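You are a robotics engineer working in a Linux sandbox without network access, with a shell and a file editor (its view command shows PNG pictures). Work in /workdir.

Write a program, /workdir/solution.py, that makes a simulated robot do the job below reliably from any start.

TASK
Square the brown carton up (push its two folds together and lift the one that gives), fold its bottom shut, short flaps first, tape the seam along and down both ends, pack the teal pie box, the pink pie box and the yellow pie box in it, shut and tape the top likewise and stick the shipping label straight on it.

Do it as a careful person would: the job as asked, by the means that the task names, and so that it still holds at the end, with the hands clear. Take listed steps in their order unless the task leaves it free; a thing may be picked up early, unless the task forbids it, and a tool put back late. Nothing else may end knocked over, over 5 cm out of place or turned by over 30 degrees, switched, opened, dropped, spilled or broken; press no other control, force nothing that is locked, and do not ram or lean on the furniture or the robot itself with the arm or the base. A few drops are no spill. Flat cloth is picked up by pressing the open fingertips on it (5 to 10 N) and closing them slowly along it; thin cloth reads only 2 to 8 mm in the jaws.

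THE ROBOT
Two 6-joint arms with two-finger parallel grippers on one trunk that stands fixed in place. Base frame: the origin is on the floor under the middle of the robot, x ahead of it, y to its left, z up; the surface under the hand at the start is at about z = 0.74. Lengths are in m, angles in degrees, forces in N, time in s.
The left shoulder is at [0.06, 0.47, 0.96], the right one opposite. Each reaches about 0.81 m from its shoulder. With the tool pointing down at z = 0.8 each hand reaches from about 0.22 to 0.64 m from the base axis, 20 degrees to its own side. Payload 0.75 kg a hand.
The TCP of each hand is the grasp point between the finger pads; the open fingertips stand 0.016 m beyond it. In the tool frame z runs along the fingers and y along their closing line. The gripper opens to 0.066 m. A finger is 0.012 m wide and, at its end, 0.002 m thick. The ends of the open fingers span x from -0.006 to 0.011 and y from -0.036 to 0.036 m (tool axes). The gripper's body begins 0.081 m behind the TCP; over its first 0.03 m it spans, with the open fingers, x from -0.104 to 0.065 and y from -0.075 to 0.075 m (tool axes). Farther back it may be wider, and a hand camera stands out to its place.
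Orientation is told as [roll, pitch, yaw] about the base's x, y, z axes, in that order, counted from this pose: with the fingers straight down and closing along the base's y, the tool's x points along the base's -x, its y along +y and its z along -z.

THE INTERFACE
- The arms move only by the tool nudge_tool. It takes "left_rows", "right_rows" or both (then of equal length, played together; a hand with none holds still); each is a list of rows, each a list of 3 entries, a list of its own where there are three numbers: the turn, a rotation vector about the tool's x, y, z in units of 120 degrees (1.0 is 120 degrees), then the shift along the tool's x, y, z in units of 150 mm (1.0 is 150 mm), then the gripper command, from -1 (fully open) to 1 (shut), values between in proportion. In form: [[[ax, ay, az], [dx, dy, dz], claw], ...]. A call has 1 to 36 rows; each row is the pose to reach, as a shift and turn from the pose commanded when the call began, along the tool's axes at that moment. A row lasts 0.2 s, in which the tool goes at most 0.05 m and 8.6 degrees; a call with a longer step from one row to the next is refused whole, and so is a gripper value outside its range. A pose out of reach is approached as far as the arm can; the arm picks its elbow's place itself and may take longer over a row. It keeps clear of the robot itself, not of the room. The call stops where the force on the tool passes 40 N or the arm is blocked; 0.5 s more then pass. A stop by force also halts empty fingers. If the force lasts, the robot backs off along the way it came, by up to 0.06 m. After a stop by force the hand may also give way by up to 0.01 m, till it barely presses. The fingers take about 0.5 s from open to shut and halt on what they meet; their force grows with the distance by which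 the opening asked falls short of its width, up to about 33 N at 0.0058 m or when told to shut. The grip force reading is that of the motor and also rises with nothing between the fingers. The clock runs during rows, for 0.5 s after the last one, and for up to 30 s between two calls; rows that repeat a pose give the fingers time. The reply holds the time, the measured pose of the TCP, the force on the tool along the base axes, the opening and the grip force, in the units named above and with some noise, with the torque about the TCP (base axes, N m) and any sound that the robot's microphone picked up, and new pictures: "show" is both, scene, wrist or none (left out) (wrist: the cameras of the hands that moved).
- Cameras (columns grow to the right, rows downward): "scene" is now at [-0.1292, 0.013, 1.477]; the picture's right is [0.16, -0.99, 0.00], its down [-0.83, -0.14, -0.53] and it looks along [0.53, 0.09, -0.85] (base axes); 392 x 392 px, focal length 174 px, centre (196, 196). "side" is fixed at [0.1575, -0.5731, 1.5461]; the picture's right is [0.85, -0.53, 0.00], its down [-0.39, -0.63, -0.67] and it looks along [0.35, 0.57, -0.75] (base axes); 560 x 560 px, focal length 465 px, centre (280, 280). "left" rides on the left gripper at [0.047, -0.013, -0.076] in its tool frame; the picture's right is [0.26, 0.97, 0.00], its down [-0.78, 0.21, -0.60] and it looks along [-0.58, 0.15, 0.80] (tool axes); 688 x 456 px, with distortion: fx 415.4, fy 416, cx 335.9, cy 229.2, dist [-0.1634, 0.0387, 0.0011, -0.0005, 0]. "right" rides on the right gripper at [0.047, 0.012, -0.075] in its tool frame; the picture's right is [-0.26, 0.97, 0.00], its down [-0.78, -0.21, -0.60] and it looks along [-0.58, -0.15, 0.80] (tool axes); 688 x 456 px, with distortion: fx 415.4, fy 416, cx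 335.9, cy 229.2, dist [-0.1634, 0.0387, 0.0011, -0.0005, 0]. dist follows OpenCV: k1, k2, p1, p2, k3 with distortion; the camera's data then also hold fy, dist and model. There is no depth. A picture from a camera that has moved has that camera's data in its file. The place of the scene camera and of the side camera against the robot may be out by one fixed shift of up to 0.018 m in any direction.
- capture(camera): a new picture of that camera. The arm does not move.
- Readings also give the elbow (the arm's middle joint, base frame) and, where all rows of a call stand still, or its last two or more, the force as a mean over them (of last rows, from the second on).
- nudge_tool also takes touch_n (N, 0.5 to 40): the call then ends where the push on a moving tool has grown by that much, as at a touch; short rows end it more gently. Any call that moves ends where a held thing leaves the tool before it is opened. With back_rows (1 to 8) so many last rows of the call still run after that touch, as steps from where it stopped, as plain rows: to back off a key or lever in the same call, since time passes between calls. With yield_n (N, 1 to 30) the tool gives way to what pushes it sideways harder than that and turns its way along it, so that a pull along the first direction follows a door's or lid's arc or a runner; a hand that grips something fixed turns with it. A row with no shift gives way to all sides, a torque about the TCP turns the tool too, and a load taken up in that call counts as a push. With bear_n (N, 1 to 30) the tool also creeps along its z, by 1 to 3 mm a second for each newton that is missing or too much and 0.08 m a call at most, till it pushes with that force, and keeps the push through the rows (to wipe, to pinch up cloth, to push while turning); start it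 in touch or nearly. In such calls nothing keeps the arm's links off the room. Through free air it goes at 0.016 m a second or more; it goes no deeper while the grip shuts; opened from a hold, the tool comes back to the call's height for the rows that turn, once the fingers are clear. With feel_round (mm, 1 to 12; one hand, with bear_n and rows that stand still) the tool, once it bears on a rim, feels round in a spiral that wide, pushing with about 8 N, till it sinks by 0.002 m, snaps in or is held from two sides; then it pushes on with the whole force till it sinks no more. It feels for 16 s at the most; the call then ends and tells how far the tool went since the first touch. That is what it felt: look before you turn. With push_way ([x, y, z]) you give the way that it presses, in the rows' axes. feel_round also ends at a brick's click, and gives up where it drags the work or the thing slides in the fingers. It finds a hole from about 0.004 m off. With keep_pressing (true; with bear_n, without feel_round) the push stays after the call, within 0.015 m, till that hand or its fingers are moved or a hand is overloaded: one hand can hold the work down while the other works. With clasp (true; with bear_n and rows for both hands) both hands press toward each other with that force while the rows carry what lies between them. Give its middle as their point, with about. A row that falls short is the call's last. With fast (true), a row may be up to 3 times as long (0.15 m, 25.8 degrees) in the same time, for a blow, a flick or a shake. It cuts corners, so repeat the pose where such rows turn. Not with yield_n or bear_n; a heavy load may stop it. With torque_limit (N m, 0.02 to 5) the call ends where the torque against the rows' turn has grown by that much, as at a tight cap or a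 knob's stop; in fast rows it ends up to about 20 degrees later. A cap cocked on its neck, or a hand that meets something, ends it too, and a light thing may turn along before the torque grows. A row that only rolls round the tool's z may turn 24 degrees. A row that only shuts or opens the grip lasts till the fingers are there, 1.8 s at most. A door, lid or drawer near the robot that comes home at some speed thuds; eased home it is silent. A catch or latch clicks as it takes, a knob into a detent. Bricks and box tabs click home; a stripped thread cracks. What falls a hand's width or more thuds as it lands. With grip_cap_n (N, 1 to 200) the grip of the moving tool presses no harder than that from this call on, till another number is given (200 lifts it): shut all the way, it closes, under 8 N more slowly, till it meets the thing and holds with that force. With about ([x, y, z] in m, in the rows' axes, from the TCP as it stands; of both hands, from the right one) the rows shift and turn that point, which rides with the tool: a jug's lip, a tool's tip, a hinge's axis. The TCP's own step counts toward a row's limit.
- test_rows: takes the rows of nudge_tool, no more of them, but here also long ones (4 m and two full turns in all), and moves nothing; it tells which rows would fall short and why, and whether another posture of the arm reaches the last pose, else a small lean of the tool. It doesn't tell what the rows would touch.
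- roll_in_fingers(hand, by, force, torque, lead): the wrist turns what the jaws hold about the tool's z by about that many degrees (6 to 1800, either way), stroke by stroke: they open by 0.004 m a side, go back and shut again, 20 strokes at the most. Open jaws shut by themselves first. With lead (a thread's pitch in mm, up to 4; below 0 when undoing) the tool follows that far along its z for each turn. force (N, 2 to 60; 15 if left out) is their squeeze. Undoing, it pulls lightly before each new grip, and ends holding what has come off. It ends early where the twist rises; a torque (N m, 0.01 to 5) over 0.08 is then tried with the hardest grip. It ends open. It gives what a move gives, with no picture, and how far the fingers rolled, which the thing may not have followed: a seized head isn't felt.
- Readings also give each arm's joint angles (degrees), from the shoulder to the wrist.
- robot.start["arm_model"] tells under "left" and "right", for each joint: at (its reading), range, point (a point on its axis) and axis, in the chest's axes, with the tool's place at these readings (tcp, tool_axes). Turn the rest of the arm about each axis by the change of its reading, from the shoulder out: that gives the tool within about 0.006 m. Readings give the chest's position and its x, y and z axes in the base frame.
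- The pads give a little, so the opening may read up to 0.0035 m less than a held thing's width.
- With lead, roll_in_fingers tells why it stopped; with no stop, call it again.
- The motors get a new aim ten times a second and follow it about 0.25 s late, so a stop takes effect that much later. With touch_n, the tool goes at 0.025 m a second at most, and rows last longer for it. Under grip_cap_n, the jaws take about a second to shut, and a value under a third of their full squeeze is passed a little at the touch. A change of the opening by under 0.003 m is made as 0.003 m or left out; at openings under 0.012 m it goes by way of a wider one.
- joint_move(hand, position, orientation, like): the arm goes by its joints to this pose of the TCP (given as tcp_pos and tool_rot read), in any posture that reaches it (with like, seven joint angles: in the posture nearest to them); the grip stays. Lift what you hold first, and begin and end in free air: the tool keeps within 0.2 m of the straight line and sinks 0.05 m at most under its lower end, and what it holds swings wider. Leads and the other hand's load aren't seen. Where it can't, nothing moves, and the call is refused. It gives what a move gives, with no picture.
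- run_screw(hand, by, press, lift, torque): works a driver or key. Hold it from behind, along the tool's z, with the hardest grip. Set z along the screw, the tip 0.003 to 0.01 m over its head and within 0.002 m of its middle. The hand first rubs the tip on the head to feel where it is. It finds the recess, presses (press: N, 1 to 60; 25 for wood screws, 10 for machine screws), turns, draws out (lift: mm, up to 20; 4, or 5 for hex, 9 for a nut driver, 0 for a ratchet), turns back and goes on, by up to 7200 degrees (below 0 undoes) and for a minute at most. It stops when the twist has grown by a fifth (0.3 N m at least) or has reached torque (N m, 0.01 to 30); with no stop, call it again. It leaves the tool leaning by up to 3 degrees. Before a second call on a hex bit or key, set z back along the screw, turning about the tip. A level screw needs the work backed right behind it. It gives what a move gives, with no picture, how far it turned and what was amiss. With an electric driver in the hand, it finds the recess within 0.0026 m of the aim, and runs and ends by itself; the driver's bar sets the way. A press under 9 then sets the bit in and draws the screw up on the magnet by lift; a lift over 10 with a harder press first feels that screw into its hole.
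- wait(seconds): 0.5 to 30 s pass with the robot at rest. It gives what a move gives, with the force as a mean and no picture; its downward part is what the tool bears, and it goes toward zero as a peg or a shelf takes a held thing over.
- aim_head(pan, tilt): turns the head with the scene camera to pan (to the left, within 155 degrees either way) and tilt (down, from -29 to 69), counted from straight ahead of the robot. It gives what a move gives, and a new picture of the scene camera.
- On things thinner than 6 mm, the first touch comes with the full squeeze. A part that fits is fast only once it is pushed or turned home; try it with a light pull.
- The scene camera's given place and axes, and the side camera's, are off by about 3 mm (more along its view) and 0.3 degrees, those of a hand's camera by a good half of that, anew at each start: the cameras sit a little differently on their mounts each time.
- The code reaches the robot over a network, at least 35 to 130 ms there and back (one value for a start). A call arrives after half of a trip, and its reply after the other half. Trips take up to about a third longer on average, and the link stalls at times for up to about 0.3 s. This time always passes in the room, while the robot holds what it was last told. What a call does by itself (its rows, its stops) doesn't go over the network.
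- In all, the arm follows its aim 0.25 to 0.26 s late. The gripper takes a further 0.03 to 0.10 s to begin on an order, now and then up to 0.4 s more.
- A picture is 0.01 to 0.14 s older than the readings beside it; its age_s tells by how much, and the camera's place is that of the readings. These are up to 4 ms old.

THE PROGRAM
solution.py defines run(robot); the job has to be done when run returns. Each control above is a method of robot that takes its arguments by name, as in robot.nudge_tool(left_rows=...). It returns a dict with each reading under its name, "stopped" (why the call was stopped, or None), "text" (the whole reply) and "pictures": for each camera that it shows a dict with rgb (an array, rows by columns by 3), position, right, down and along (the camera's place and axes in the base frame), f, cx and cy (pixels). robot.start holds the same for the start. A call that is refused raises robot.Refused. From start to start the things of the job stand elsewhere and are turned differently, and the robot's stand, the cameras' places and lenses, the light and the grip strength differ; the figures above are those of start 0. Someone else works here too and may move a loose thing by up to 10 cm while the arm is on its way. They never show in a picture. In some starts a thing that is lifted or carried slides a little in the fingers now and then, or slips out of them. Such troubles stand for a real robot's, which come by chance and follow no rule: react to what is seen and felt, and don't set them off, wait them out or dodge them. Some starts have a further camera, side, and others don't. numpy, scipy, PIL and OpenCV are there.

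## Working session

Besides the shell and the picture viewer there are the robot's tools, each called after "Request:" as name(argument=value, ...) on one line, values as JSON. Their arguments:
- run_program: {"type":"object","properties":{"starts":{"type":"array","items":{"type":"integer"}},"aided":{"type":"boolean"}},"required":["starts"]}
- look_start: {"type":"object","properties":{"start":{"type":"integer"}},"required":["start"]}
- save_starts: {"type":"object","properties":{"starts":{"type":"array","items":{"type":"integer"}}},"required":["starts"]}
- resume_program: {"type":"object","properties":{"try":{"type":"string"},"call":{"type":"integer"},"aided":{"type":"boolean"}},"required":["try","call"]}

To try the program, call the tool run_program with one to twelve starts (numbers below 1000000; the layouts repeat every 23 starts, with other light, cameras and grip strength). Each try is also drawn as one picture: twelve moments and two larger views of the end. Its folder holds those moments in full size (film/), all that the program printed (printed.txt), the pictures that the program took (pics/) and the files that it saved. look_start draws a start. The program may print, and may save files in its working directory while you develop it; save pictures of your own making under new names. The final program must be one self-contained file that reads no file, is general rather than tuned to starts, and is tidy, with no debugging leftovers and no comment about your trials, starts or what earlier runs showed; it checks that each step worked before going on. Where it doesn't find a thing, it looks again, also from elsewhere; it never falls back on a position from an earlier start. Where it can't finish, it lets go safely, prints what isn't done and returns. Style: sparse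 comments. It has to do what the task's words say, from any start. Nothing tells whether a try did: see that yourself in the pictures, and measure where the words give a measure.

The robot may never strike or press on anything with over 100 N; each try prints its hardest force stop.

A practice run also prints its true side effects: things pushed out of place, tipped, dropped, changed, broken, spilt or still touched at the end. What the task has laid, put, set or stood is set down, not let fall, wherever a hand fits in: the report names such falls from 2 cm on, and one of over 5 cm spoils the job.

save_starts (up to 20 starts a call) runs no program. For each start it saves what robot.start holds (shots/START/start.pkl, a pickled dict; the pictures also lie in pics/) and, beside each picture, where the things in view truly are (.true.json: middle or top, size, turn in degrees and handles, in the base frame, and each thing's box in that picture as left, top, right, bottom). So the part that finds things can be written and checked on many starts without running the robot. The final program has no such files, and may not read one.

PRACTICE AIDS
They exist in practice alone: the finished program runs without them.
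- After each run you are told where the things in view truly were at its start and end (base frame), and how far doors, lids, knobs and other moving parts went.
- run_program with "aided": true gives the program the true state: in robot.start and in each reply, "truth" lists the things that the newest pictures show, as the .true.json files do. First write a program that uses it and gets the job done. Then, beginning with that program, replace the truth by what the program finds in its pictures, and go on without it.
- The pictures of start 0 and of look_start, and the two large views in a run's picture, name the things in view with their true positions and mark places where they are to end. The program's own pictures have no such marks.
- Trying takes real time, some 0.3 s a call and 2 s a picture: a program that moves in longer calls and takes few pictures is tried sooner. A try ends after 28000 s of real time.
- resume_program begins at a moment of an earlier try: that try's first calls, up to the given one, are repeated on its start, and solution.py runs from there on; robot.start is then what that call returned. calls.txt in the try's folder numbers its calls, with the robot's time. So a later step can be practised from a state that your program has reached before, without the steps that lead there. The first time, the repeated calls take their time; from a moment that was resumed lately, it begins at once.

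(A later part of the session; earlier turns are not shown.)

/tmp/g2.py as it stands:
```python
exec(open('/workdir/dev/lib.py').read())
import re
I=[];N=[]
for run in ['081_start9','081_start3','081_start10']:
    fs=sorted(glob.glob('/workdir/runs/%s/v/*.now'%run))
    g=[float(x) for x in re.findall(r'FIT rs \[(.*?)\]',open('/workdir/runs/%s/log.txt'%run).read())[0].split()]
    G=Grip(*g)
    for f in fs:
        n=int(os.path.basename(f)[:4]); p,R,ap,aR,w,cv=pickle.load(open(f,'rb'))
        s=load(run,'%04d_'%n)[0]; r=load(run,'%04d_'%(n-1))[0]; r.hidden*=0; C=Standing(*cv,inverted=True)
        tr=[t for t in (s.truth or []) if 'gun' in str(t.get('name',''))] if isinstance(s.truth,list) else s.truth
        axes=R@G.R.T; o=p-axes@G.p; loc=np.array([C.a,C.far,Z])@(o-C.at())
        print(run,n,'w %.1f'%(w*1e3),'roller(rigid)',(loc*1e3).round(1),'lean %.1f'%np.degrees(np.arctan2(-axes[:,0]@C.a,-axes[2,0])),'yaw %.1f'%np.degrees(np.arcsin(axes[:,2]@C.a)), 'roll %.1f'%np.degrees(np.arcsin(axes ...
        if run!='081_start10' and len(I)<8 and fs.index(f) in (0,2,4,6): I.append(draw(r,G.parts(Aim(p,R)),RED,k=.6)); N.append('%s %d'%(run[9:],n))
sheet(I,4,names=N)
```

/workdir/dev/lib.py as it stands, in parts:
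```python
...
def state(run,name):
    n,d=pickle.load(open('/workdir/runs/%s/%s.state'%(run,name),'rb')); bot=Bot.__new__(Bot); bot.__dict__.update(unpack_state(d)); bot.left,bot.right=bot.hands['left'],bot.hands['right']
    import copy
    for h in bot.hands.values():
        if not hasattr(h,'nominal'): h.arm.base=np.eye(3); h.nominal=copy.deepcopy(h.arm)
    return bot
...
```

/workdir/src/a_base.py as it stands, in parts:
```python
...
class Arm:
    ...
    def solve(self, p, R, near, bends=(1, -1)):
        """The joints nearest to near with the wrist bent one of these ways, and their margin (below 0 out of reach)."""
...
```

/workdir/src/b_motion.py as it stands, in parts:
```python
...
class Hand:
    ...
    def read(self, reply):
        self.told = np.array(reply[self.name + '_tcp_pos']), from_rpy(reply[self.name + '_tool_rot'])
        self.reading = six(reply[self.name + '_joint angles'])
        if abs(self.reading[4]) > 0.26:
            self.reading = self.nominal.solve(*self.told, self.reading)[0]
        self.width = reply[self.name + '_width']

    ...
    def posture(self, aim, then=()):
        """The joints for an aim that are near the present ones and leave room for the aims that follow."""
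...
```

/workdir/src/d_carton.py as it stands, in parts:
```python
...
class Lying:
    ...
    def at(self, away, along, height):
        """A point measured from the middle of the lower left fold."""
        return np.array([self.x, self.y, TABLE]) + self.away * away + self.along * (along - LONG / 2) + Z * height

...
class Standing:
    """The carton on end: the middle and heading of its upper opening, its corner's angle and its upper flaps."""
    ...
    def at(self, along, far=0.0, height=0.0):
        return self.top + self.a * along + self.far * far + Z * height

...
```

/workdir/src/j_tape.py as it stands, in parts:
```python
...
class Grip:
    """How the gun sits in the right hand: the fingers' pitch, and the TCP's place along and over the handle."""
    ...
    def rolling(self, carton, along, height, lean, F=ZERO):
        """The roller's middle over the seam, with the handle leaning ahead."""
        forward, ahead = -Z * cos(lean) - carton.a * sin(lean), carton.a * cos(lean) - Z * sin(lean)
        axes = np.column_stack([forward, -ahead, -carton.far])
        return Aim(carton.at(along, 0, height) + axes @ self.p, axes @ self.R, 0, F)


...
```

View /tmp/m.png

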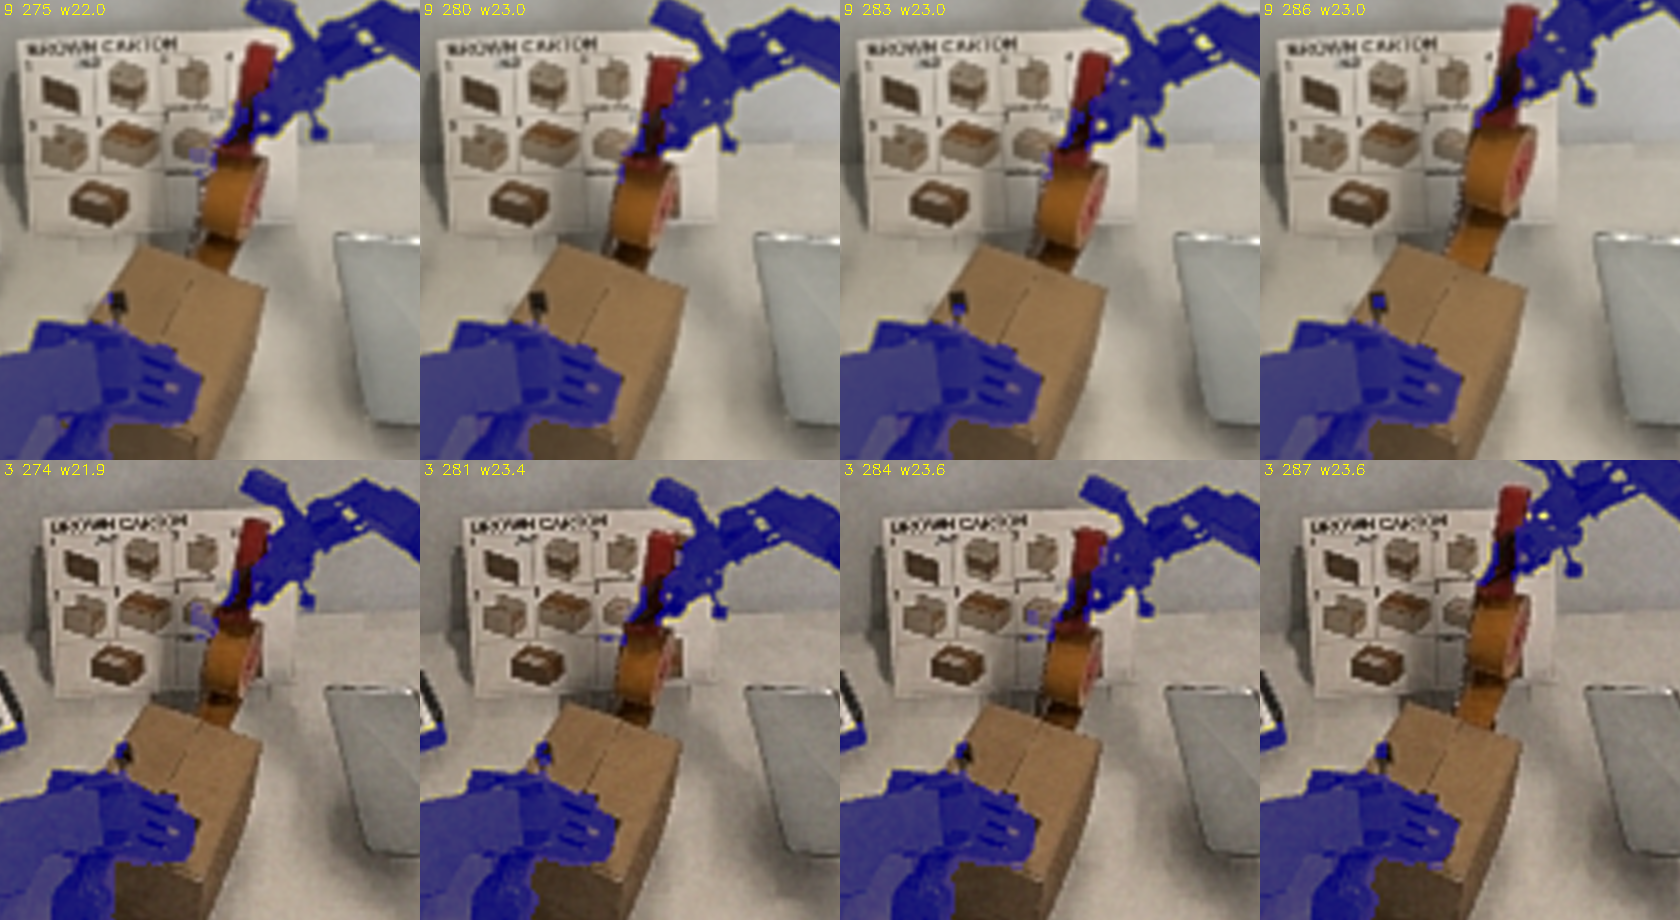

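```bash
cd /workdir && sed -i 's/C.at())/C.at(0))/' /tmp/g2.py && python3 /tmp/g2.py
```

```text
081_start9 275 w 22.0 roller(rigid) [-131.     2.7  -61.1] lean -15.6 yaw 0.4 roll -0.5 {'C': [{'name': 'brown carton', 'centre': array([ 0.3555, -0.186 ,  0.866 ]), 'size': [0.21, 0.101, 0.004], 'yaw': np.float64(-32.239350288543264), 'tilt': 90, 'foot_top_z': [0.816, 0.917]}], 'pie box
081_start9 280 w 23.0 roller(rigid) [-103.4    5.1  -62.6] lean -14.9 yaw -2.0 roll -1.0 {'C': [{'name': 'brown carton', 'centre': array([ 0.3555, -0.186 ,  0.866 ]), 'size': [0.21, 0.101, 0.004], 'yaw': np.float64(-32.239350288543264), 'tilt': 90, 'foot_top_z': [0.816, 0.917]}], 'pie box
081_start9 283 w 23.0 roller(rigid) [-102.6    1.3  -55.8] lean -18.5 yaw 2.1 roll 0.3 {'C': [{'name': 'brown carton', 'centre': array([ 0.3555, -0.186 ,  0.866 ]), 'size': [0.21, 0.101, 0.004], 'yaw': np.float64(-32.239350288543264), 'tilt': 90, 'foot_top_z': [0.816, 0.917]}], 'pie box
081_start9 286 w 23.0 roller(rigid) [-102.9   -0.9   -2.3] lean -18.7 yaw 3.3 roll 1.2 {'C': [{'name': 'brown carton', 'centre': array([ 0.3555, -0.186 ,  0.866 ]), 'size': [0.21, 0.101, 0.004], 'yaw': np.float64(-32.239350288543264), 'tilt': 90, 'foot_top_z': [0.816, 0.917]}], 'pie box
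081_start9 306 w 22.0 roller(rigid) [131.6   3.5  -5.2] lean 62.9 yaw 0.0 roll -1.7 {'C': [{'name': 'brown carton', 'centre': array([ 0.3575, -0.183 ,  0.866 ]), 'size': [0.21, 0.101, 0.004], 'yaw': np.float64(-32.239350288543264), 'tilt': 90, 'foot_top_z': [0.816, 0.917]}], 'pie box
081_start9 312 w 23.4 roller(rigid) [109.1   7.6  -6.3] lean 62.1 yaw 0.5 roll -2.7 {'C': [{'name': 'brown carton', 'centre': array([ 0.3585, -0.183 ,  0.866 ]), 'size': [0.21, 0.101, 0.004], 'yaw': np.float64(-32.239350288543264), 'tilt': 90, 'foot_top_z': [0.816, 0.917]}], 'pie box
081_start9 315 w 23.4 roller(rigid) [105.3  -6.8   3.5] lean 65.9 yaw 0.0 roll 2.1 {'C': [{'name': 'brown carton', 'centre': array([ 0.3635, -0.188 ,  0.866 ]), 'size': [0.21, 0.101, 0.004], 'yaw': np.float64(-31.239350288543264), 'tilt': 90, 'foot_top_z': [0.816, 0.917]}], 'pie box
081_start9 318 w 23.4 roller(rigid) [105.3   3.3 -36. ] lean 66.7 yaw -1.5 roll 1.9 {'C': [{'name': 'brown carton', 'centre': array([ 0.3635, -0.188 ,  0.866 ]), 'size': [0.21, 0.101, 0.004], 'yaw': np.float64(-31.239350288543264), 'tilt': 90, 'foot_top_z': [0.816, 0.917]}], 'pie box
081_start3 274 w 21.9 roller(rigid) [-133.7    4.2  -59.8] lean -15.3 yaw 0.3 roll -0.7 {'C': [{'name': 'brown carton', 'centre': array([ 0.3574, -0.1866,  0.866 ]), 'size': [0.21, 0.101, 0.004], 'yaw': np.float64(-30.604384506474545), 'tilt': 90, 'foot_top_z': [0.816, 0.917]}], 'pie box
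081_start3 281 w 23.4 roller(rigid) [-102.5    5.5  -59.1] lean -15.1 yaw -2.1 roll -1.3 {'C': [{'name': 'brown carton', 'centre': array([ 0.3574, -0.1866,  0.866 ]), 'size': [0.21, 0.101, 0.004], 'yaw': np.float64(-30.604384506474545), 'tilt': 90, 'foot_top_z': [0.816, 0.917]}], 'pie box
081_start3 284 w 23.6 roller(rigid) [-99.5   1.2 -53. ] lean -19.4 yaw 2.4 roll 0.2 {'C': [{'name': 'brown carton', 'centre': array([ 0.3574, -0.1866,  0.866 ]), 'size': [0.21, 0.101, 0.004], 'yaw': np.float64(-30.604384506474545), 'tilt': 90, 'foot_top_z': [0.816, 0.917]}], 'pie box
081_start3 287 w 23.6 roller(rigid) [-99.4  -0.6  -0.6] lean -19.5 yaw 3.5 roll 1.1 {'C': [{'name': 'brown carton', 'centre': array([ 0.3574, -0.1866,  0.866 ]), 'size': [0.21, 0.101, 0.004], 'yaw': np.float64(-30.604384506474545), 'tilt': 90, 'foot_top_z': [0.816, 0.917]}], 'pie box
081_start3 306 w 21.7 roller(rigid) [130.7   4.3  -4.7] lean 62.7 yaw 0.3 roll -2.0 {'C': [{'name': 'brown carton', 'centre': array([ 0.3594, -0.1835,  0.866 ]), 'size': [0.21, 0.101, 0.004], 'yaw': np.float64(-30.604384506474545), 'tilt': 90, 'foot_top_z': [0.816, 0.917]}], 'pie box
081_start3 311 w 24.0 roller(rigid) [105.    8.2  -5.3] lean 61.9 yaw 1.1 roll -3.0 {'C': [{'name': 'brown carton', 'centre': array([ 0.3594, -0.1845,  0.866 ]), 'size': [0.21, 0.101, 0.004], 'yaw': np.float64(-30.604384506474545), 'tilt': 90, 'foot_top_z': [0.816, 0.917]}], 'pie box
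081_start3 314 w 24.1 roller(rigid) [106.7  -4.4   4.8] lean 66.6 yaw -0.9 roll 2.2 {'C': [{'name': 'brown carton', 'centre': array([ 0.3594, -0.1845,  0.866 ]), 'size': [0.21, 0.101, 0.004], 'yaw': np.float64(-30.604384506474545), 'tilt': 90, 'foot_top_z': [0.816, 0.917]}], 'pie box
081_start3 317 w 24.0 roller(rigid) [106.5   5.2 -31.7] lean 67.6 yaw -2.9 roll 2.7 {'C': [{'name': 'brown carton', 'centre': array([ 0.3594, -0.1845,  0.866 ]), 'size': [0.21, 0.101, 0.004], 'yaw': np.float64(-30.604384506474545), 'tilt': 90, 'foot_top_z': [0.816, 0.917]}], 'pie box
081_start10 270 w 21.8 roller(rigid) [-132.7    3.2  -60.4] lean -15.4 yaw 0.3 roll -0.8 {'C': [{'name': 'brown carton', 'centre': array([ 0.3538, -0.177 ,  0.866 ]), 'size': [0.21, 0.101, 0.004], 'yaw': np.float64(-32.272701859185986), 'tilt': 90, 'foot_top_z': [0.816, 0.917]}], 'pie box
081_start10 275 w 23.3 roller(rigid) [-102.9    4.5  -60.6] lean -15.4 yaw -1.3 roll -0.8 {'C': [{'name': 'brown carton', 'centre': array([ 0.3548, -0.176 ,  0.866 ]), 'size': [0.21, 0.101, 0.004], 'yaw': np.float64(-32.272701859185986), 'tilt': 90, 'foot_top_z': [0.816, 0.917]}], 'pie box
081_start10 278 w 23.3 roller(rigid) [-102.1    0.1  -54.5] lean -19.0 yaw 2.6 roll 0.7 {'C': [{'name': 'brown carton', 'centre': array([ 0.3548, -0.176 ,  0.866 ]), 'size': [0.21, 0.101, 0.004], 'yaw': np.float64(-32.272701859185986), 'tilt': 90, 'foot_top_z': [0.816, 0.917]}], 'pie box
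081_start10 281 w 23.3 roller(rigid) [-102.2   -0.7   -2.2] lean -18.8 yaw 3.0 roll 1.0 {'C': [{'name': 'brown carton', 'centre': array([ 0.3548, -0.176 ,  0.866 ]), 'size': [0.21, 0.101, 0.004], 'yaw': np.float64(-32.272701859185986), 'tilt': 90, 'foot_top_z': [0.816, 0.917]}], 'pie box
081_start10 301 w 21.8 roller(rigid) [130.5   3.9  -4.9] lean 62.6 yaw 0.3 roll -1.8 {'C': [{'name': 'brown carton', 'centre': array([ 0.3548, -0.177 ,  0.866 ]), 'size': [0.21, 0.101, 0.004], 'yaw': np.float64(-32.272701859185986), 'tilt': 90, 'foot_top_z': [0.816, 0.917]}], 'pie box
081_start10 307 w 24.0 roller(rigid) [109.9   8.3  -6.5] lean 62.1 yaw 0.2 roll -3.0 {'C': [{'name': 'brown carton', 'centre': array([ 0.3538, -0.178 ,  0.866 ]), 'size': [0.21, 0.101, 0.004], 'yaw': np.float64(-32.272701859185986), 'tilt': 90, 'foot_top_z': [0.816, 0.917]}], 'pie box
081_start10 310 w 24.1 roller(rigid) [105.2  -6.9   0.6] lean 65.7 yaw -0.1 roll 2.1 {'C': [{'name': 'brown carton', 'centre': array([ 0.3598, -0.184 ,  0.866 ]), 'size': [0.21, 0.101, 0.004], 'yaw': np.float64(-30.272701859185986), 'tilt': 90, 'foot_top_z': [0.816, 0.917]}], 'pie box
081_start10 313 w 24.1 roller(rigid) [105.3   4.1 -35. ] lean 66.8 yaw -1.7 roll 1.8 {'C': [{'name': 'brown carton', 'centre': array([ 0.3598, -0.184 ,  0.866 ]), 'size': [0.21, 0.101, 0.004], 'yaw': np.float64(-30.272701859185986), 'tilt': 90, 'foot_top_z': [0.816, 0.917]}], 'pie box
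```

View /tmp/m.png

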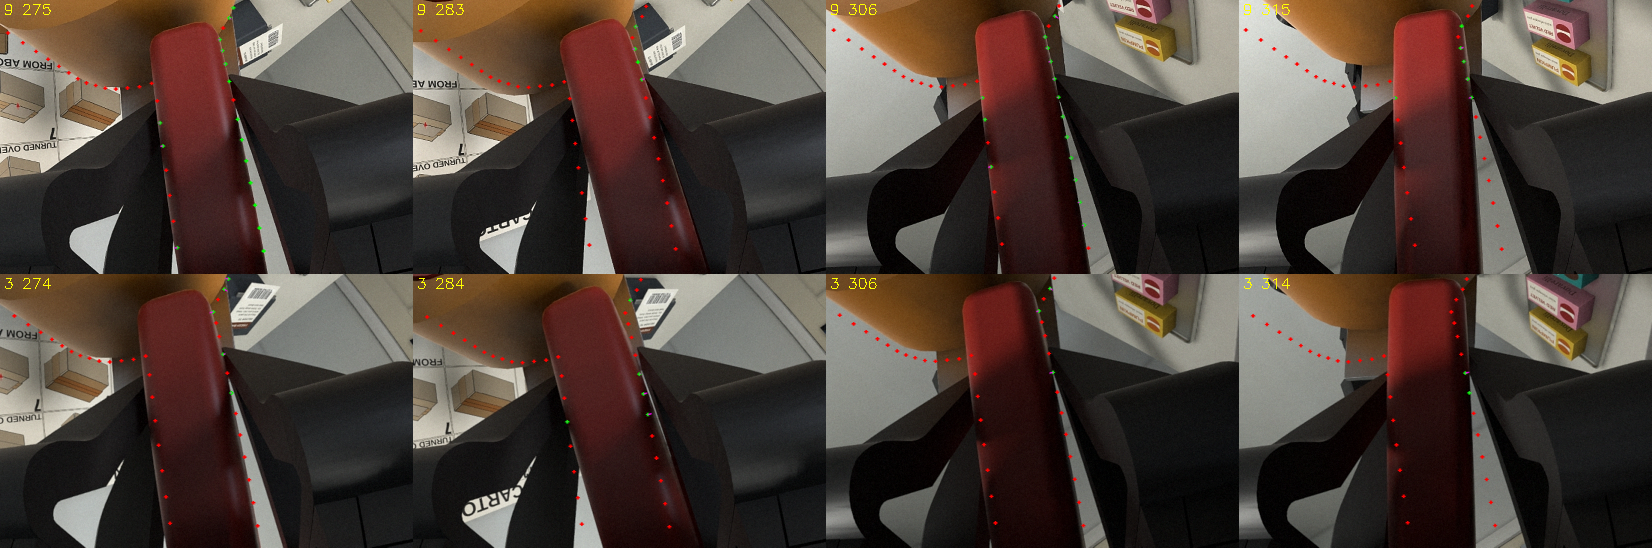

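```bash
cd /workdir && cat src/b_motion.py; sed -n 1,40p src/a_base.py; cat mv.sh
```

```text
def lattice(*spans):
    axes = [np.linspace(a, b, 2 + int((b - a) / 0.018)) for a, b in spans]
    return np.stack(np.meshgrid(*axes), -1).reshape(-1, 3)


FINGER = np.concatenate([lattice(x, y, (z, z)) for x, y, z in [
    ((-0.004, 0.006), (0, 0.002), TIP), ((-0.01, 0.011), (0, 0.008), 0.002), ((-0.016, 0.017), (0, 0.014), -0.014),
    ((-0.022, 0.022), (0.003, 0.02), -0.03), ((-0.028, 0.028), (0.006, 0.027), -0.045),
    ((-0.028, 0.028), (0.006, 0.027), -0.06)]])
FINGER = np.unique(FINGER, axis=0)
GRIPPER = [lattice((-0.022, 0.022), (-0.076, 0.076), (-0.096, -0.072)),
           lattice((0.035, 0.058), (-0.033, 0.033), (-0.09, -0.068)),
           lattice((-0.12, -0.04), (-0.024, 0.024), (-0.135, -0.095))]


def gripper_points(aim):
    finger = FINGER + Y * aim.w / 2
    return aim.p + np.concatenate([finger, finger * [1, -1, 1], *GRIPPER]) @ aim.R.T


class Hand:
    """One arm's state, its calibration and the sag and friction that its commands make up for."""
    STIFFNESS = np.array([50, 143, 166, 30, 37, 20.0])
    SLACK = np.radians([0.16, 0.33, 0.27, 0.13, 0.14, 0.12])

    def __init__(self, name, start):
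        self.name = name
        self.arm, self.nominal = (Arm(start['arm_model'][name], start['chest position']) for _ in range(2))
        self.offset, self.mount = np.zeros(6), np.zeros(6)
        self.way, self.bias = np.zeros(6), np.zeros(6)
        self.w, self.F, self.firm, self.lost = 0.066, ZERO, False, True
        self.carry()
        self.read(start)
        self.halt()
        picture, (p, R) = start['pictures'][name], self.told
        self.eye = R.T @ (picture['position'] - p)
        self.gaze = R.T @ unit(picture['along'] - 0.18 * np.asarray(picture['down']))

    def carry(self, weight=0.0, load=np.zeros((0, 3)), centre=ZERO, point=ZERO):
        """Sets the load's weight and, in tool axes, its outline, its centre and the point that pushes."""
        self.weight, self.load, self.centre, self.point = weight, load, centre, point

    def read(self, reply):
        self.told = np.array(reply[self.name + '_tcp_pos']), from_rpy(reply[self.name + '_tool_rot'])
        self.reading = six(reply[self.name + '_joint angles'])
        if abs(self.reading[4]) > 0.26:
            self.reading = self.nominal.solve(*self.told, self.reading)[0]
        self.width = reply[self.name + '_width']

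    @property
    def joints(self):
        return self.reading + self.offset

    @property
    def now(self):
        return Aim(*self.arm.pose(self.joints), self.width)

    @property
    def tip(self):
        return self.now.back(-TIP).p

    @property
    def aim(self):
        return Aim(*self.arm.pose(self.q), self.w, self.F)

    def beyond(self, aim):
        """The step from where an aim puts the point that pushes to where that is."""
        return self.now.p - aim.p + (self.now.R - aim.R) @ self.point

    def give(self, q, F):
        """How far the joints give under the arm's uncompensated weight, the load and the force F."""
        p, R, elbow, wrist = self.arm.chain(q)
        axes, points = self.arm.axes(q)
        shoulder = self.arm.shoulder
        loads = [(shoulder + 0.88 * (elbow - shoulder), 3.25 * Z, 2), (elbow + 0.62 * (wrist - elbow), 3.05 * Z, 3),
                 (wrist + 0.45 * (p - wrist), 2.22 * Z, 6), (p + R @ self.point, F, 6),
                 (p + R @ self.centre, self.weight * Z, 6)]
        torque = sum((np.cross(at - points, f) * axes).sum(1) * (np.arange(6) < n) for at, f, n in loads)
        return torque / self.STIFFNESS

    def order(self):
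        """The joint command that brings the arm to rest at self.q."""
        give = self.give(self.q, self.F)
        if self.firm and abs(give[0]) > 0.002:
            self.way[0] = np.sign(give[0])
        return self.q - self.offset + give + 0.95 * (self.SLACK + 0.42 * abs(give)) * self.way + self.bias

    def advance(self, q, w, F):
        self.bias = self.bias * np.exp(-abs(q - self.q).max() / 0.25)
        self.way = np.clip(self.way + (q - self.q) / 0.002, -1, 1)
        self.q, self.w, self.F = q, self.w if w is None else w, F

    def halt(self):
        self.q, self.F, self.lost = self.joints, ZERO, True
        self.way, self.bias = np.zeros(6), np.zeros(6)
        self.sent = self.nominal.pose(self.reading + self.give(self.q, ZERO))

    def leeway(self, q, aims):
        """How far the wrist stays from its limits and from its straight posture on the way through the aims."""
        least = self.arm.room(q)[3:].min()
        for aim in aims:
            q = self.arm.solve(aim.p, aim.R, q, [np.copysign(1, q[4])])[0]
            least = min(least, self.arm.room(q)[3:].min(), 2 * abs(q[4]), 2.6 - abs(q[3]))
        return least

    def posture(self, aim, then=()):
        """The joints for an aim that are near the present ones and leave room for the aims that follow."""
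        options = []
        for wrist in [(a, b, c) for a in (-1.5, 0, 1.5) for b in (-1, 1) for c in (-2, 0, 2)]:
            q = self.arm.solve(aim.p, aim.R, np.r_[ZERO, wrist])[0]
            if not any(np.allclose(q, other) for other in options):
                options.append(q)
        return min(options, key=lambda q: abs(q - self.q).sum() + 30 * max(0, 0.4 - self.leeway(q, then))
                   + 2 * max(0, abs(q[3]) - 1.6) + 8 * (len(self.load) > 0 > q[4] * self.q[4]))

    def ease(self, aims):
        return self.leeway(self.posture(aims[0], aims), aims)

    def reaches(self, aim, margin=0.1):
        return self.arm.solve(aim.p, aim.R, self.posture(aim))[1] > margin

    def viewing(self, target, turn, tilt, roll, distance):
        """The aim from which the camera sees the target; turn counts from the shoulder's line to it."""
        R = leaning(tilt, bearing(target - self.arm.shoulder) + turn, True) @ about(Z, roll)
        return Aim(target - R @ (self.eye + self.gaze * distance), R, 0.066)

    def balls(self, q=None):
        """Centres and radii of balls that fill the arm and its load."""
        p, R, elbow, wrist = self.arm.chain(self.joints if q is None else q)
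        tool = np.r_[gripper_points(Aim(p, R, self.width if q is None else self.w)), p + self.load @ R.T]
        links = np.r_[np.linspace(p - 0.13 * R[:, 2], wrist, 4), np.linspace(wrist, elbow, 9),
                      np.linspace(elbow, self.arm.shoulder, 7)]
        return np.r_[tool, links], np.r_[np.zeros(len(tool)), np.full(len(links), 0.042)]

    def bodies(self):
        """The arm as convex sets of points."""
        p, R, elbow, wrist = self.arm.chain(self.joints)
        finger, cube = FINGER + Y * self.width / 2, lattice(*[(-0.008, 0.008)] * 3) * 5
        ends = p - 0.13 * R[:, 2], wrist, elbow, self.arm.shoulder
        return ([p + part @ R.T for part in (finger, finger * [1, -1, 1], *GRIPPER)]
                + [np.concatenate(np.linspace(a + cube, b + cube, 6)) for a, b in zip(ends, ends[1:])])


class Mover:
    """Turns aims into rows for the robot."""

    def __init__(self, robot):
        self.robot = robot
        self.hands = {name: Hand(name, robot.start) for name in HANDS}
        self.left, self.right = self.hands['left'], self.hands['right']

    def call(self, control, **arguments):
        try:
            reply = getattr(self.robot, control)(**arguments)
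        except self.robot.Refused as refusal:
            raise Trouble('a move was refused: %s' % refusal)
        stopped = reply.get('stopped')
        for hand in self.hands.values():
            hand.read(reply)
            if stopped:
                hand.halt()
        need(not stopped, 'a move was stopped: %s' % stopped)

    def run(self, paths, **options):
        """Plays lists of (joints, opening, force), one list for each hand that moves."""
        length = max(map(len, paths.values()))
        orders = {}
        for name, path in paths.items():
            hand = self.hands[name]
            orders[name] = [np.r_[hand.nominal.solve(*hand.sent, hand.q)[0], hand.w]]
            for item in path + path[-1:] * (length - len(path)):
                hand.advance(*item)
                orders[name].append(np.r_[hand.order(), hand.w])
        rows = [row for i in range(length) for row in self.split({n: o[i:i + 2] for n, o in orders.items()})]
        try:
            for first in range(0, len(rows), 36):
                self.send(rows[first:first + 36], options)
        except Trouble:
            for name in paths:
                self.hands[name].halt()
            raise

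    def split(self, steps):
        """Cuts one step of the joints into rows that are short enough."""
        count = 1 + int(max(abs(b - a).max() for a, b in steps.values()) / 0.25)
        while True:
            poses = {name: [(*self.hands[name].nominal.pose(v[:6]), b[6]) for v in np.linspace(a, b, count + 1)]
                     for name, (a, b) in steps.items()}
            if all(norm(u[0] - v[0]) < 0.048 and norm(rotvec(u[1].T @ v[1])) < 0.145
                   for path in poses.values() for u, v in zip(path, path[1:])):
                return [{name: path[i + 1] for name, path in poses.items()} for i in range(count)]
            count += 1

    def send(self, rows, options):
        arguments = {}
        for name in rows[0]:
            p0, R0 = self.hands[name].sent
            arguments[name + '_rows'] = [
                [(np.degrees(rotvec(R0.T @ R)) / 120).tolist(), (R0.T @ (p - p0) / 0.15).tolist(),
                 float(np.clip(1 - w / 0.033, -1, 1))] for p, R, w in (row[name] for row in rows)]
            self.hands[name].sent = rows[-1][name][:2]
        self.call('nudge_tool', **arguments, **options)

    def follow(self, options=None, **paths):
        """Plays lists of aims."""
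        joints = {}
        for name, path in paths.items():
            arm, q = self.hands[name].arm, self.hands[name].q
            joints[name] = []
            for aim in path:
                q, margin = arm.solve(aim.p, aim.R, q)
                need(margin > -1, 'the %s hand cannot reach its place' % name)
                joints[name].append((q, aim.w, aim.F))
        self.run(joints, **(options or {}))

    def go(self, step=0.035, turn=7, hold=0, options=None, **aims):
        """Straight lines to the aims, with the forces ramped gently."""
        starts = {name: self.hands[name].aim for name in aims}
        count = 1
        for name, b in aims.items():
            a = starts[name]
            count = max(count, norm(b.p - a.p) / step, np.degrees(norm(rotvec(a.R.T @ b.R))) / turn,
                        norm(b.F - a.F) / (2 if norm(b.F) < 7 else 1.2))
        shares = np.r_[np.linspace(0, 1, int(np.ceil(count)) + 1)[1:], np.ones(hold)]
        paths = {}
        for name, b in aims.items():
            a = starts[name]
            w = rotvec(a.R.T @ b.R)
            paths[name] = [Aim(a.p + (b.p - a.p) * k, a.R @ rot(w * k), b.w, a.F + (b.F - a.F) * k) for k in shares]
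        self.follow(options, **paths)

    def swing(self, hand, q, w=None):
        """Goes straight by the joints; rows cannot pass the wrist's straight posture, so short jumps do that."""
        path = np.linspace(hand.q, q, 3 + int(abs(q - hand.q).max() / 0.12))
        first = last = 0
        if hand.q[4] * q[4] < 0:
            straight = np.flatnonzero(abs(path[:, 4]) < 0.25)
            first, last = straight[0], straight[-1]
        if first:
            self.run({hand.name: [(v, None, ZERO) for v in path[1:first + 1]]})
        for i in range(last, first, -6)[::-1]:
            self.jump(hand, path[i])
        if last < len(path) - 1:
            self.run({hand.name: [(path[i], w if i >= len(path) - 3 else None, ZERO) for i in range(last + 1, len(path))]})

    def jump(self, hand, q):
        """A move by the joints that also passes the wrist's straight posture and sets the command anew."""
        hand.advance(q, None, ZERO)
        order = hand.order()
        p, R = hand.nominal.pose(order)
        try:
            self.call('joint_move', hand=hand.name, position=p.tolist(), orientation=to_rpy(R).tolist(),
                      like=np.insert(np.degrees(order), 2, 0).tolist())
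        except Trouble:
            hand.halt()
            raise
        hand.sent, hand.lost = (p, R), False

    def settle(self, *names, within=0.0015, tries=3, limit=0.014):
        """Corrects what friction has left of a free move."""
        for _ in range(tries):
            misses = {hand: norm(hand.now.p - hand.aim.p) for hand in map(self.hands.get, names)}
            need(max(misses.values()) < limit, 'a hand met something on its way')
            off = [hand for hand, miss in misses.items() if miss > within]
            if not off:
                return
            for hand in off:
                error = hand.q - hand.joints
                large = abs(error) > 0.0015
                hand.bias = hand.bias + error * large * (hand.way * np.sign(error) > 0.9)
                hand.way = np.where(large, np.sign(error), hand.way)
            self.run({hand.name: [(hand.q, hand.w, hand.F)] * 2 for hand in off})

    def grip(self, name, w, hold=2, **options):
        self.go(hold=hold, options=options, **{name: self.hands[name].aim.opened(w)})


"""Squares up a flat carton, tapes its bottom, packs three pie boxes, tapes its top and labels it.

Lengths are in metres, forces in newtons, joint angles in radians and all other angles in degrees.
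"""
from contextlib import suppress
from dataclasses import dataclass, field, replace
from functools import partial
from itertools import product

import cv2
import numpy as np
from scipy.ndimage import binary_fill_holes
from scipy.spatial.transform import Rotation

HANDS = ('left', 'right')
X, Y, Z = np.eye(3)
ZERO = np.zeros(3)
TABLE = 0.74
TIP = 0.017


class Trouble(Exception):
    """A step did not turn out as it should."""


def need(condition, what):
    if not condition:
        raise Trouble(what)


def sin(a):
    return np.sin(np.radians(a))


def cos(a):
    return np.cos(np.radians(a))


def norm(v):
    return float(np.linalg.norm(v))
#!/bin/sh
# mv.sh RUN from to : compact moves
python3 - "$@" <<'P'
import sys,re,glob
d=glob.glob('/workdir/runs/%s*'%sys.argv[1])[0]; a,b=int(sys.argv[2]),int(sys.argv[3])
for l in open(d+'/moves.txt'):
    n=int(l.split()[0])
    if a<=n<=b:
        ln=re.findall(r'\d+',l[l.index('['):l.index(']')]); r=l[l.index(']')+1:]
        r=re.sub(r'F\[(.*?)\]',lambda m:'F'+','.join('%.0f'%float(x) for x in m[1].split(',')),r); r=re.sub(r'\[(.*?)\]',lambda m:','.join('%.0f'%(1e3*float(x)) for x in m[1].split(',')),r); r=re.sub(r'w0\.0(\d\d)(\d)',lambda m:'w%d'%round(int(m[1]+m[2])/10),r)
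        if len(sys.argv)<5: r=re.sub(r' q\S+','',r)
        print(n,'L'+([x for x in ln if int(x)>1050] or ln or ['?'])[-1],r.strip())
P
```

```bash
cd /workdir && cat > /tmp/k1.py <<'E'
exec(open('/workdir/dev/lib.py').read())
bot=state('081_start9','calibrate'); h=bot.right
print(np.degrees(h.arm.limits).round().T if hasattr(h.arm,'limits') else h.arm.__dict__.keys())
for inv in (True,False):
  C=Standing(.397,-.114,150,90,90,90,90,90,inverted=inv); print('top z',C.at(0)[2])
  for g in [(49,-.184,-.009),(62,-.19,-.002),(68,-.196,-.002)]:
    G=Grip(*g); print(' grip',g)
    q=h.posture(G.rolling(C,-.14,.035,-5),[G.rolling(C,*k) for k in ((-0.12, -0.05, -15), (0, 0.015, 10), (0.12, -0.05, 60))])
    for k in [(-.135,-.064,-15),(-.135,-.064,-35),(-.135,-.064,-50),(-.12,-.01,-50),(-.12,-.01,-35),(-.126,.028,-15),(-.126,.028,-5),(0,.014,10),(.12,-.015,62),(.12,-.056,62),(.12,-.056,72),(.19,-.0,25)]:
        a=G.rolling(C,*k); q,m=h.arm.solve(a.p,a.R,q); print('   ',k,np.degrees(q).round().astype(int),'m%.2f'%m)
E
python3 /tmp/k1.py; sed -n '/def touch/,/^    def [a-z_]*(/p' src/f_bot.py; sed -n '/def withdraw/,/^    def [a-z_]*(/p' src/f_bot.py
```

```text
dict_keys(['range', 'sense', 'shoulder', 'base'])
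top z 0.9169999999999999
 grip (49, -0.184, -0.009)
    (-0.135, -0.064, -15) [ 14  33  60  41  70 -49] m0.65
    (-0.135, -0.064, -35) [  7  60  20  52  93 -33] m-0.05
    (-0.135, -0.064, -50) [  4  67  20  61  98 -30] m-1.22
    (-0.12, -0.01, -50) [  5  62  20  62 100 -25] m-1.12
    (-0.12, -0.01, -35) [  8  55  20  52  96 -29] m-0.18
    (-0.126, 0.028, -15) [ 15  34  40  38  84 -36] m0.51
    (-0.126, 0.028, -5) [ 19  23  55  30  73 -40] m0.76
    (0, 0.014, 10) [ 46   1  87   3  50 -19] m1.20
    (0.12, -0.015, 62) [ 99  25  88 -73  77  40] m0.79
    (0.12, -0.056, 62) [ 99  28  91 -74  75  46] m0.73
    (0.12, -0.056, 72) [102  36  88 -79  82  46] m0.59
    (0.19, -0.0, 25) [ 88   8  85 -41  62  30] m1.08
 grip (62, -0.19, -0.002)
    (-0.135, -0.064, -15) [ 16  41  39  30  88 -38] m0.49
    (-0.135, -0.064, -35) [  8  59  20  45 104 -32] m-1.35
    (-0.135, -0.064, -50) [  5  66  20  55 109 -30] m-2.65
    (-0.12, -0.01, -50) [  6  61  20  56 111 -25] m-2.58
    (-0.12, -0.01, -35) [  9  54  20  46 107 -28] m-1.56
    (-0.126, 0.028, -15) [ 16  43  20  30 103 -29] m-0.73
    (-0.126, 0.028, -5) [ 22  37  26  21  98 -31] m0.25
    (0, 0.014, 10) [ 48   7  74  -3  70 -14] m0.98
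    (0.12, -0.015, 62) [ 99  32  74 -64  91  32] m0.62
    (0.12, -0.056, 62) [ 99  34  78 -64  88  37] m0.62
    (0.12, -0.056, 72) [102  43  74 -70  94  38] m0.47
    (0.19, -0.0, 25) [ 87  15  69 -33  80  22] m0.80
 grip (68, -0.196, -0.002)
    (-0.135, -0.064, -15) [ 17  50  20  26 102 -33] m-0.16
    (-0.135, -0.064, -35) [  9  58  20  42 109 -32] m-2.11
    (-0.135, -0.064, -50) [  6  65  20  52 114 -30] m-3.45
    (-0.12, -0.01, -50) [  6  61  20  54 116 -26] m-3.41
    (-0.12, -0.01, -35) [ 10  54  20  43 112 -28] m-2.34
    (-0.126, 0.028, -15) [ 17  42  20  27 108 -29] m-1.47
    (-0.126, 0.028, -5) [ 23  39  20  18 105 -29] m-0.62
    (0, 0.014, 10) [ 49  12  64  -5  80 -13] m0.80
    (0.12, -0.015, 62) [ 99  36  65 -61  98  27] m0.49
    (0.12, -0.056, 62) [ 99  38  69 -61  95  33] m0.54
    (0.12, -0.056, 72) [102  47  64 -67 100  33] m0.40
    (0.19, -0.0, 25) [ 87  20  59 -31  90  19] m0.63
top z 0.8427
 grip (49, -0.184, -0.009)
    (-0.135, -0.064, -15) [ 14  35  70  44  60 -58] m0.61
    (-0.135, -0.064, -35) [  7  59  36  52  84 -45] m0.18
    (-0.135, -0.064, -50) [  4  74  20  61  95 -36] m-1.04
    (-0.12, -0.01, -50) [  5  69  20  61  96 -31] m-0.72
    (-0.12, -0.01, -35) [  8  53  38  52  86 -41] m0.30
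    (-0.126, 0.028, -15) [ 15  31  60  40  71 -47] m0.68
    (-0.126, 0.028, -5) [ 20  22  71  33  60 -48] m0.84
    (0, 0.014, 10) [ 46   3 100   4  36 -20] m1.18
    (0.12, -0.015, 62) [ 99  32  93 -75  74  51] m0.67
    (0.12, -0.056, 62) [ 99  36  94 -77  73  56] m0.59
    (0.12, -0.056, 72) [102  45  88 -81  80  54] m0.43
    (0.19, -0.0, 25) [ 88  10  96 -47  53  41] m1.04
 grip (62, -0.19, -0.002)
    (-0.135, -0.064, -15) [ 16  40  55  31  75 -46] m0.52
    (-0.135, -0.064, -35) [  8  65  20  44  99 -37] m-0.80
    (-0.135, -0.064, -50) [  5  72  20  53 105 -35] m-2.38
    (-0.12, -0.01, -50) [  6  67  20  55 108 -31] m-2.10
    (-0.12, -0.01, -35) [  9  60  20  45 102 -33] m-0.78
    (-0.126, 0.028, -15) [ 16  40  38  29  90 -37] m0.46
    (-0.126, 0.028, -5) [ 22  28  55  21  78 -38] m0.73
    (0, 0.014, 10) [ 48   7  88  -3  55 -14] m1.10
    (0.12, -0.015, 62) [ 99  37  79 -64  86  41] m0.58
    (0.12, -0.056, 62) [ 99  41  81 -65  84  46] m0.51
    (0.12, -0.056, 72) [102  51  74 -70  91  45] m0.34
    (0.19, -0.0, 25) [ 87  15  83 -36  69  31] m0.95
 grip (68, -0.196, -0.002)
    (-0.135, -0.064, -15) [ 17  45  43  26  85 -41] m0.43
    (-0.135, -0.064, -35) [  9  65  20  40 104 -37] m-1.50
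    (-0.135, -0.064, -50) [  6  71  20  50 110 -35] m-3.15
    (-0.12, -0.01, -50) [  6  67  20  52 112 -31] m-2.89
    (-0.12, -0.01, -35) [ 10  60  20  41 107 -33] m-1.52
    (-0.126, 0.028, -15) [ 17  48  20  26 103 -32] m-0.23
    (-0.126, 0.028, -5) [ 23  34  43  17  88 -34] m0.56
    (0, 0.014, 10) [ 49  10  81  -5  65 -12] m1.04
    (0.12, -0.015, 62) [ 99  41  71 -61  93  37] m0.51
    (0.12, -0.056, 62) [ 99  44  73 -60  90  42] m0.45
    (0.12, -0.056, 72) [102  55  65 -66  97  41] m0.27
    (0.19, -0.0, 25) [ 87  19  75 -32  78  27] m0.85
    def touch(self, depth=0.004, **aims):
        """Presses along each aim's force, and returns for each hand the step from its aim to the surface."""
        ways = {name: unit(aim.F) for name, aim in aims.items()}
        self.go(step=0.003, hold=1, **{name: aim.moved(ways[name] * depth) for name, aim in aims.items()})
        return [way * (way @ self.hands[name].beyond(aims[name])) for name, way in ways.items()]

    def withdraw(self, by=0.07, **shifts):
    def withdraw(self, by=0.07, **shifts):
        """Takes the force off the hands, then moves each by its shift and lifts it."""
        self.go(**{name: self.hands[name].aim.pushing() for name in shifts})
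        self.go(**{name: self.hands[name].aim.moved(shift) for name, shift in shifts.items()})
        self.go(**{name: self.hands[name].aim.up(by) for name in shifts})

    def release(self, name):
```

```bash
cd /workdir && cat dev/r.py; grep -n "def stages" -A32 dev/*.py | cut -d- -f3- | head -60; grep -n "^def log\|^def say\|^def L(" -A4 dev/*.py | head; cat b.sh; cat src/m_main.py
```

```text
def run(robot): stages(Bot(Spy(robot)))
dev/m2.py:22:def stages(bot, phase=0, last=None, troubles=3, skip=0):
    LASTSTAGE[0] = last; TROUBLES[1] = troubles; P = dict(list(phases().items())[phase:]); k = next(iter(P)); P[k] = P[k][skip:]
    try: work(bot, P)
    except Stop: pass
    except Exception: log(traceback.format_exc())
dev/bot2.py:3:def log(*a):
dev/bot2.py-4-    print(*a, file=LOG, flush=True)
dev/bot2.py-5-DQ = {'left': [-0.39, -0.03, -0.22, -0.22, 1.79, 1.26], 'right': [0.57, 0.32, -0.4, -1.32, 0.01, -2.37]}
dev/bot2.py-6-CM = {'left': [-2.7, 1.4, 0.3], 'right': [-1.8, -0.2, 0]}
dev/bot2.py-7-AM = None
--
dev/bot3.py:3:def log(*a):
dev/bot3.py-4-    print(*a, file=LOG, flush=True)
dev/bot3.py-5-DQ = {'left': [-0.39, -0.03, -0.22, -0.22, 1.79, 1.26], 'right': [0.57, 0.32, -0.4, -1.32, 0.01, -2.37]}
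dev/bot3.py-6-CM = {'left': [-2.7, 1.4, 0.3], 'right': [-1.8, -0.2, 0]}
#!/bin/sh
# b.sh MAIN [dry starts...] : dev build
cd /workdir; m=$1; shift; cat src/*.py dev/hooks.py dev/m2.py $m > solution.py; python3 -m py_compile solution.py && [ -n "$1" ] && python3 dev/dry2.py "$@" 2>&1 | tail -60; true
# ---------------------------------------------------------------- the job

def retreat(bot):
    for _ in range(3):
        if bot.gun_home is not None and holds_gun(bot):
            with suppress(Trouble):
                return_gun(bot)
    for name in HANDS:
        bot.release(name)


def attempt(bot, steps, tries=5):
    """Runs the steps, which skip what is already done; after trouble it looks afresh and starts over."""
    for count in range(tries):
        try:
            if count and bot.gun is not None:
                look(bot, *HANDS)
            for step in steps:
                step(bot)
            return True
        except Trouble as trouble:
            print('Trouble: %s.' % trouble)
            retreat(bot)
    return False


def phases():
    return {'find the things': [calibrate, find_things],
            'square the carton up, shut and tape its bottom':
                [square_up, turn_over, fold_bottom_shorts, bring_to_work, shut_and_tape],
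            'stand the carton on its bottom': [turn_back],
            'pack the pie boxes': [pack_pies],
            'shut and tape the top': [ready_top, fold_top_shorts, bring_to_work, shut_and_tape],
            'stick the label on': [bring_to_work, stick_label]}


def work(bot, undone):
    for what, steps in list(undone.items()):
        if not attempt(bot, steps):
            break
        del undone[what]
    for name in HANDS:
        with suppress(Trouble):
            bot.travel(name, AWAY[name])
    print('Not done: %s.' % '; '.join(undone) if undone else 'The carton is packed, taped and labelled.')


def run(robot):
    work(Bot(robot), phases())
```

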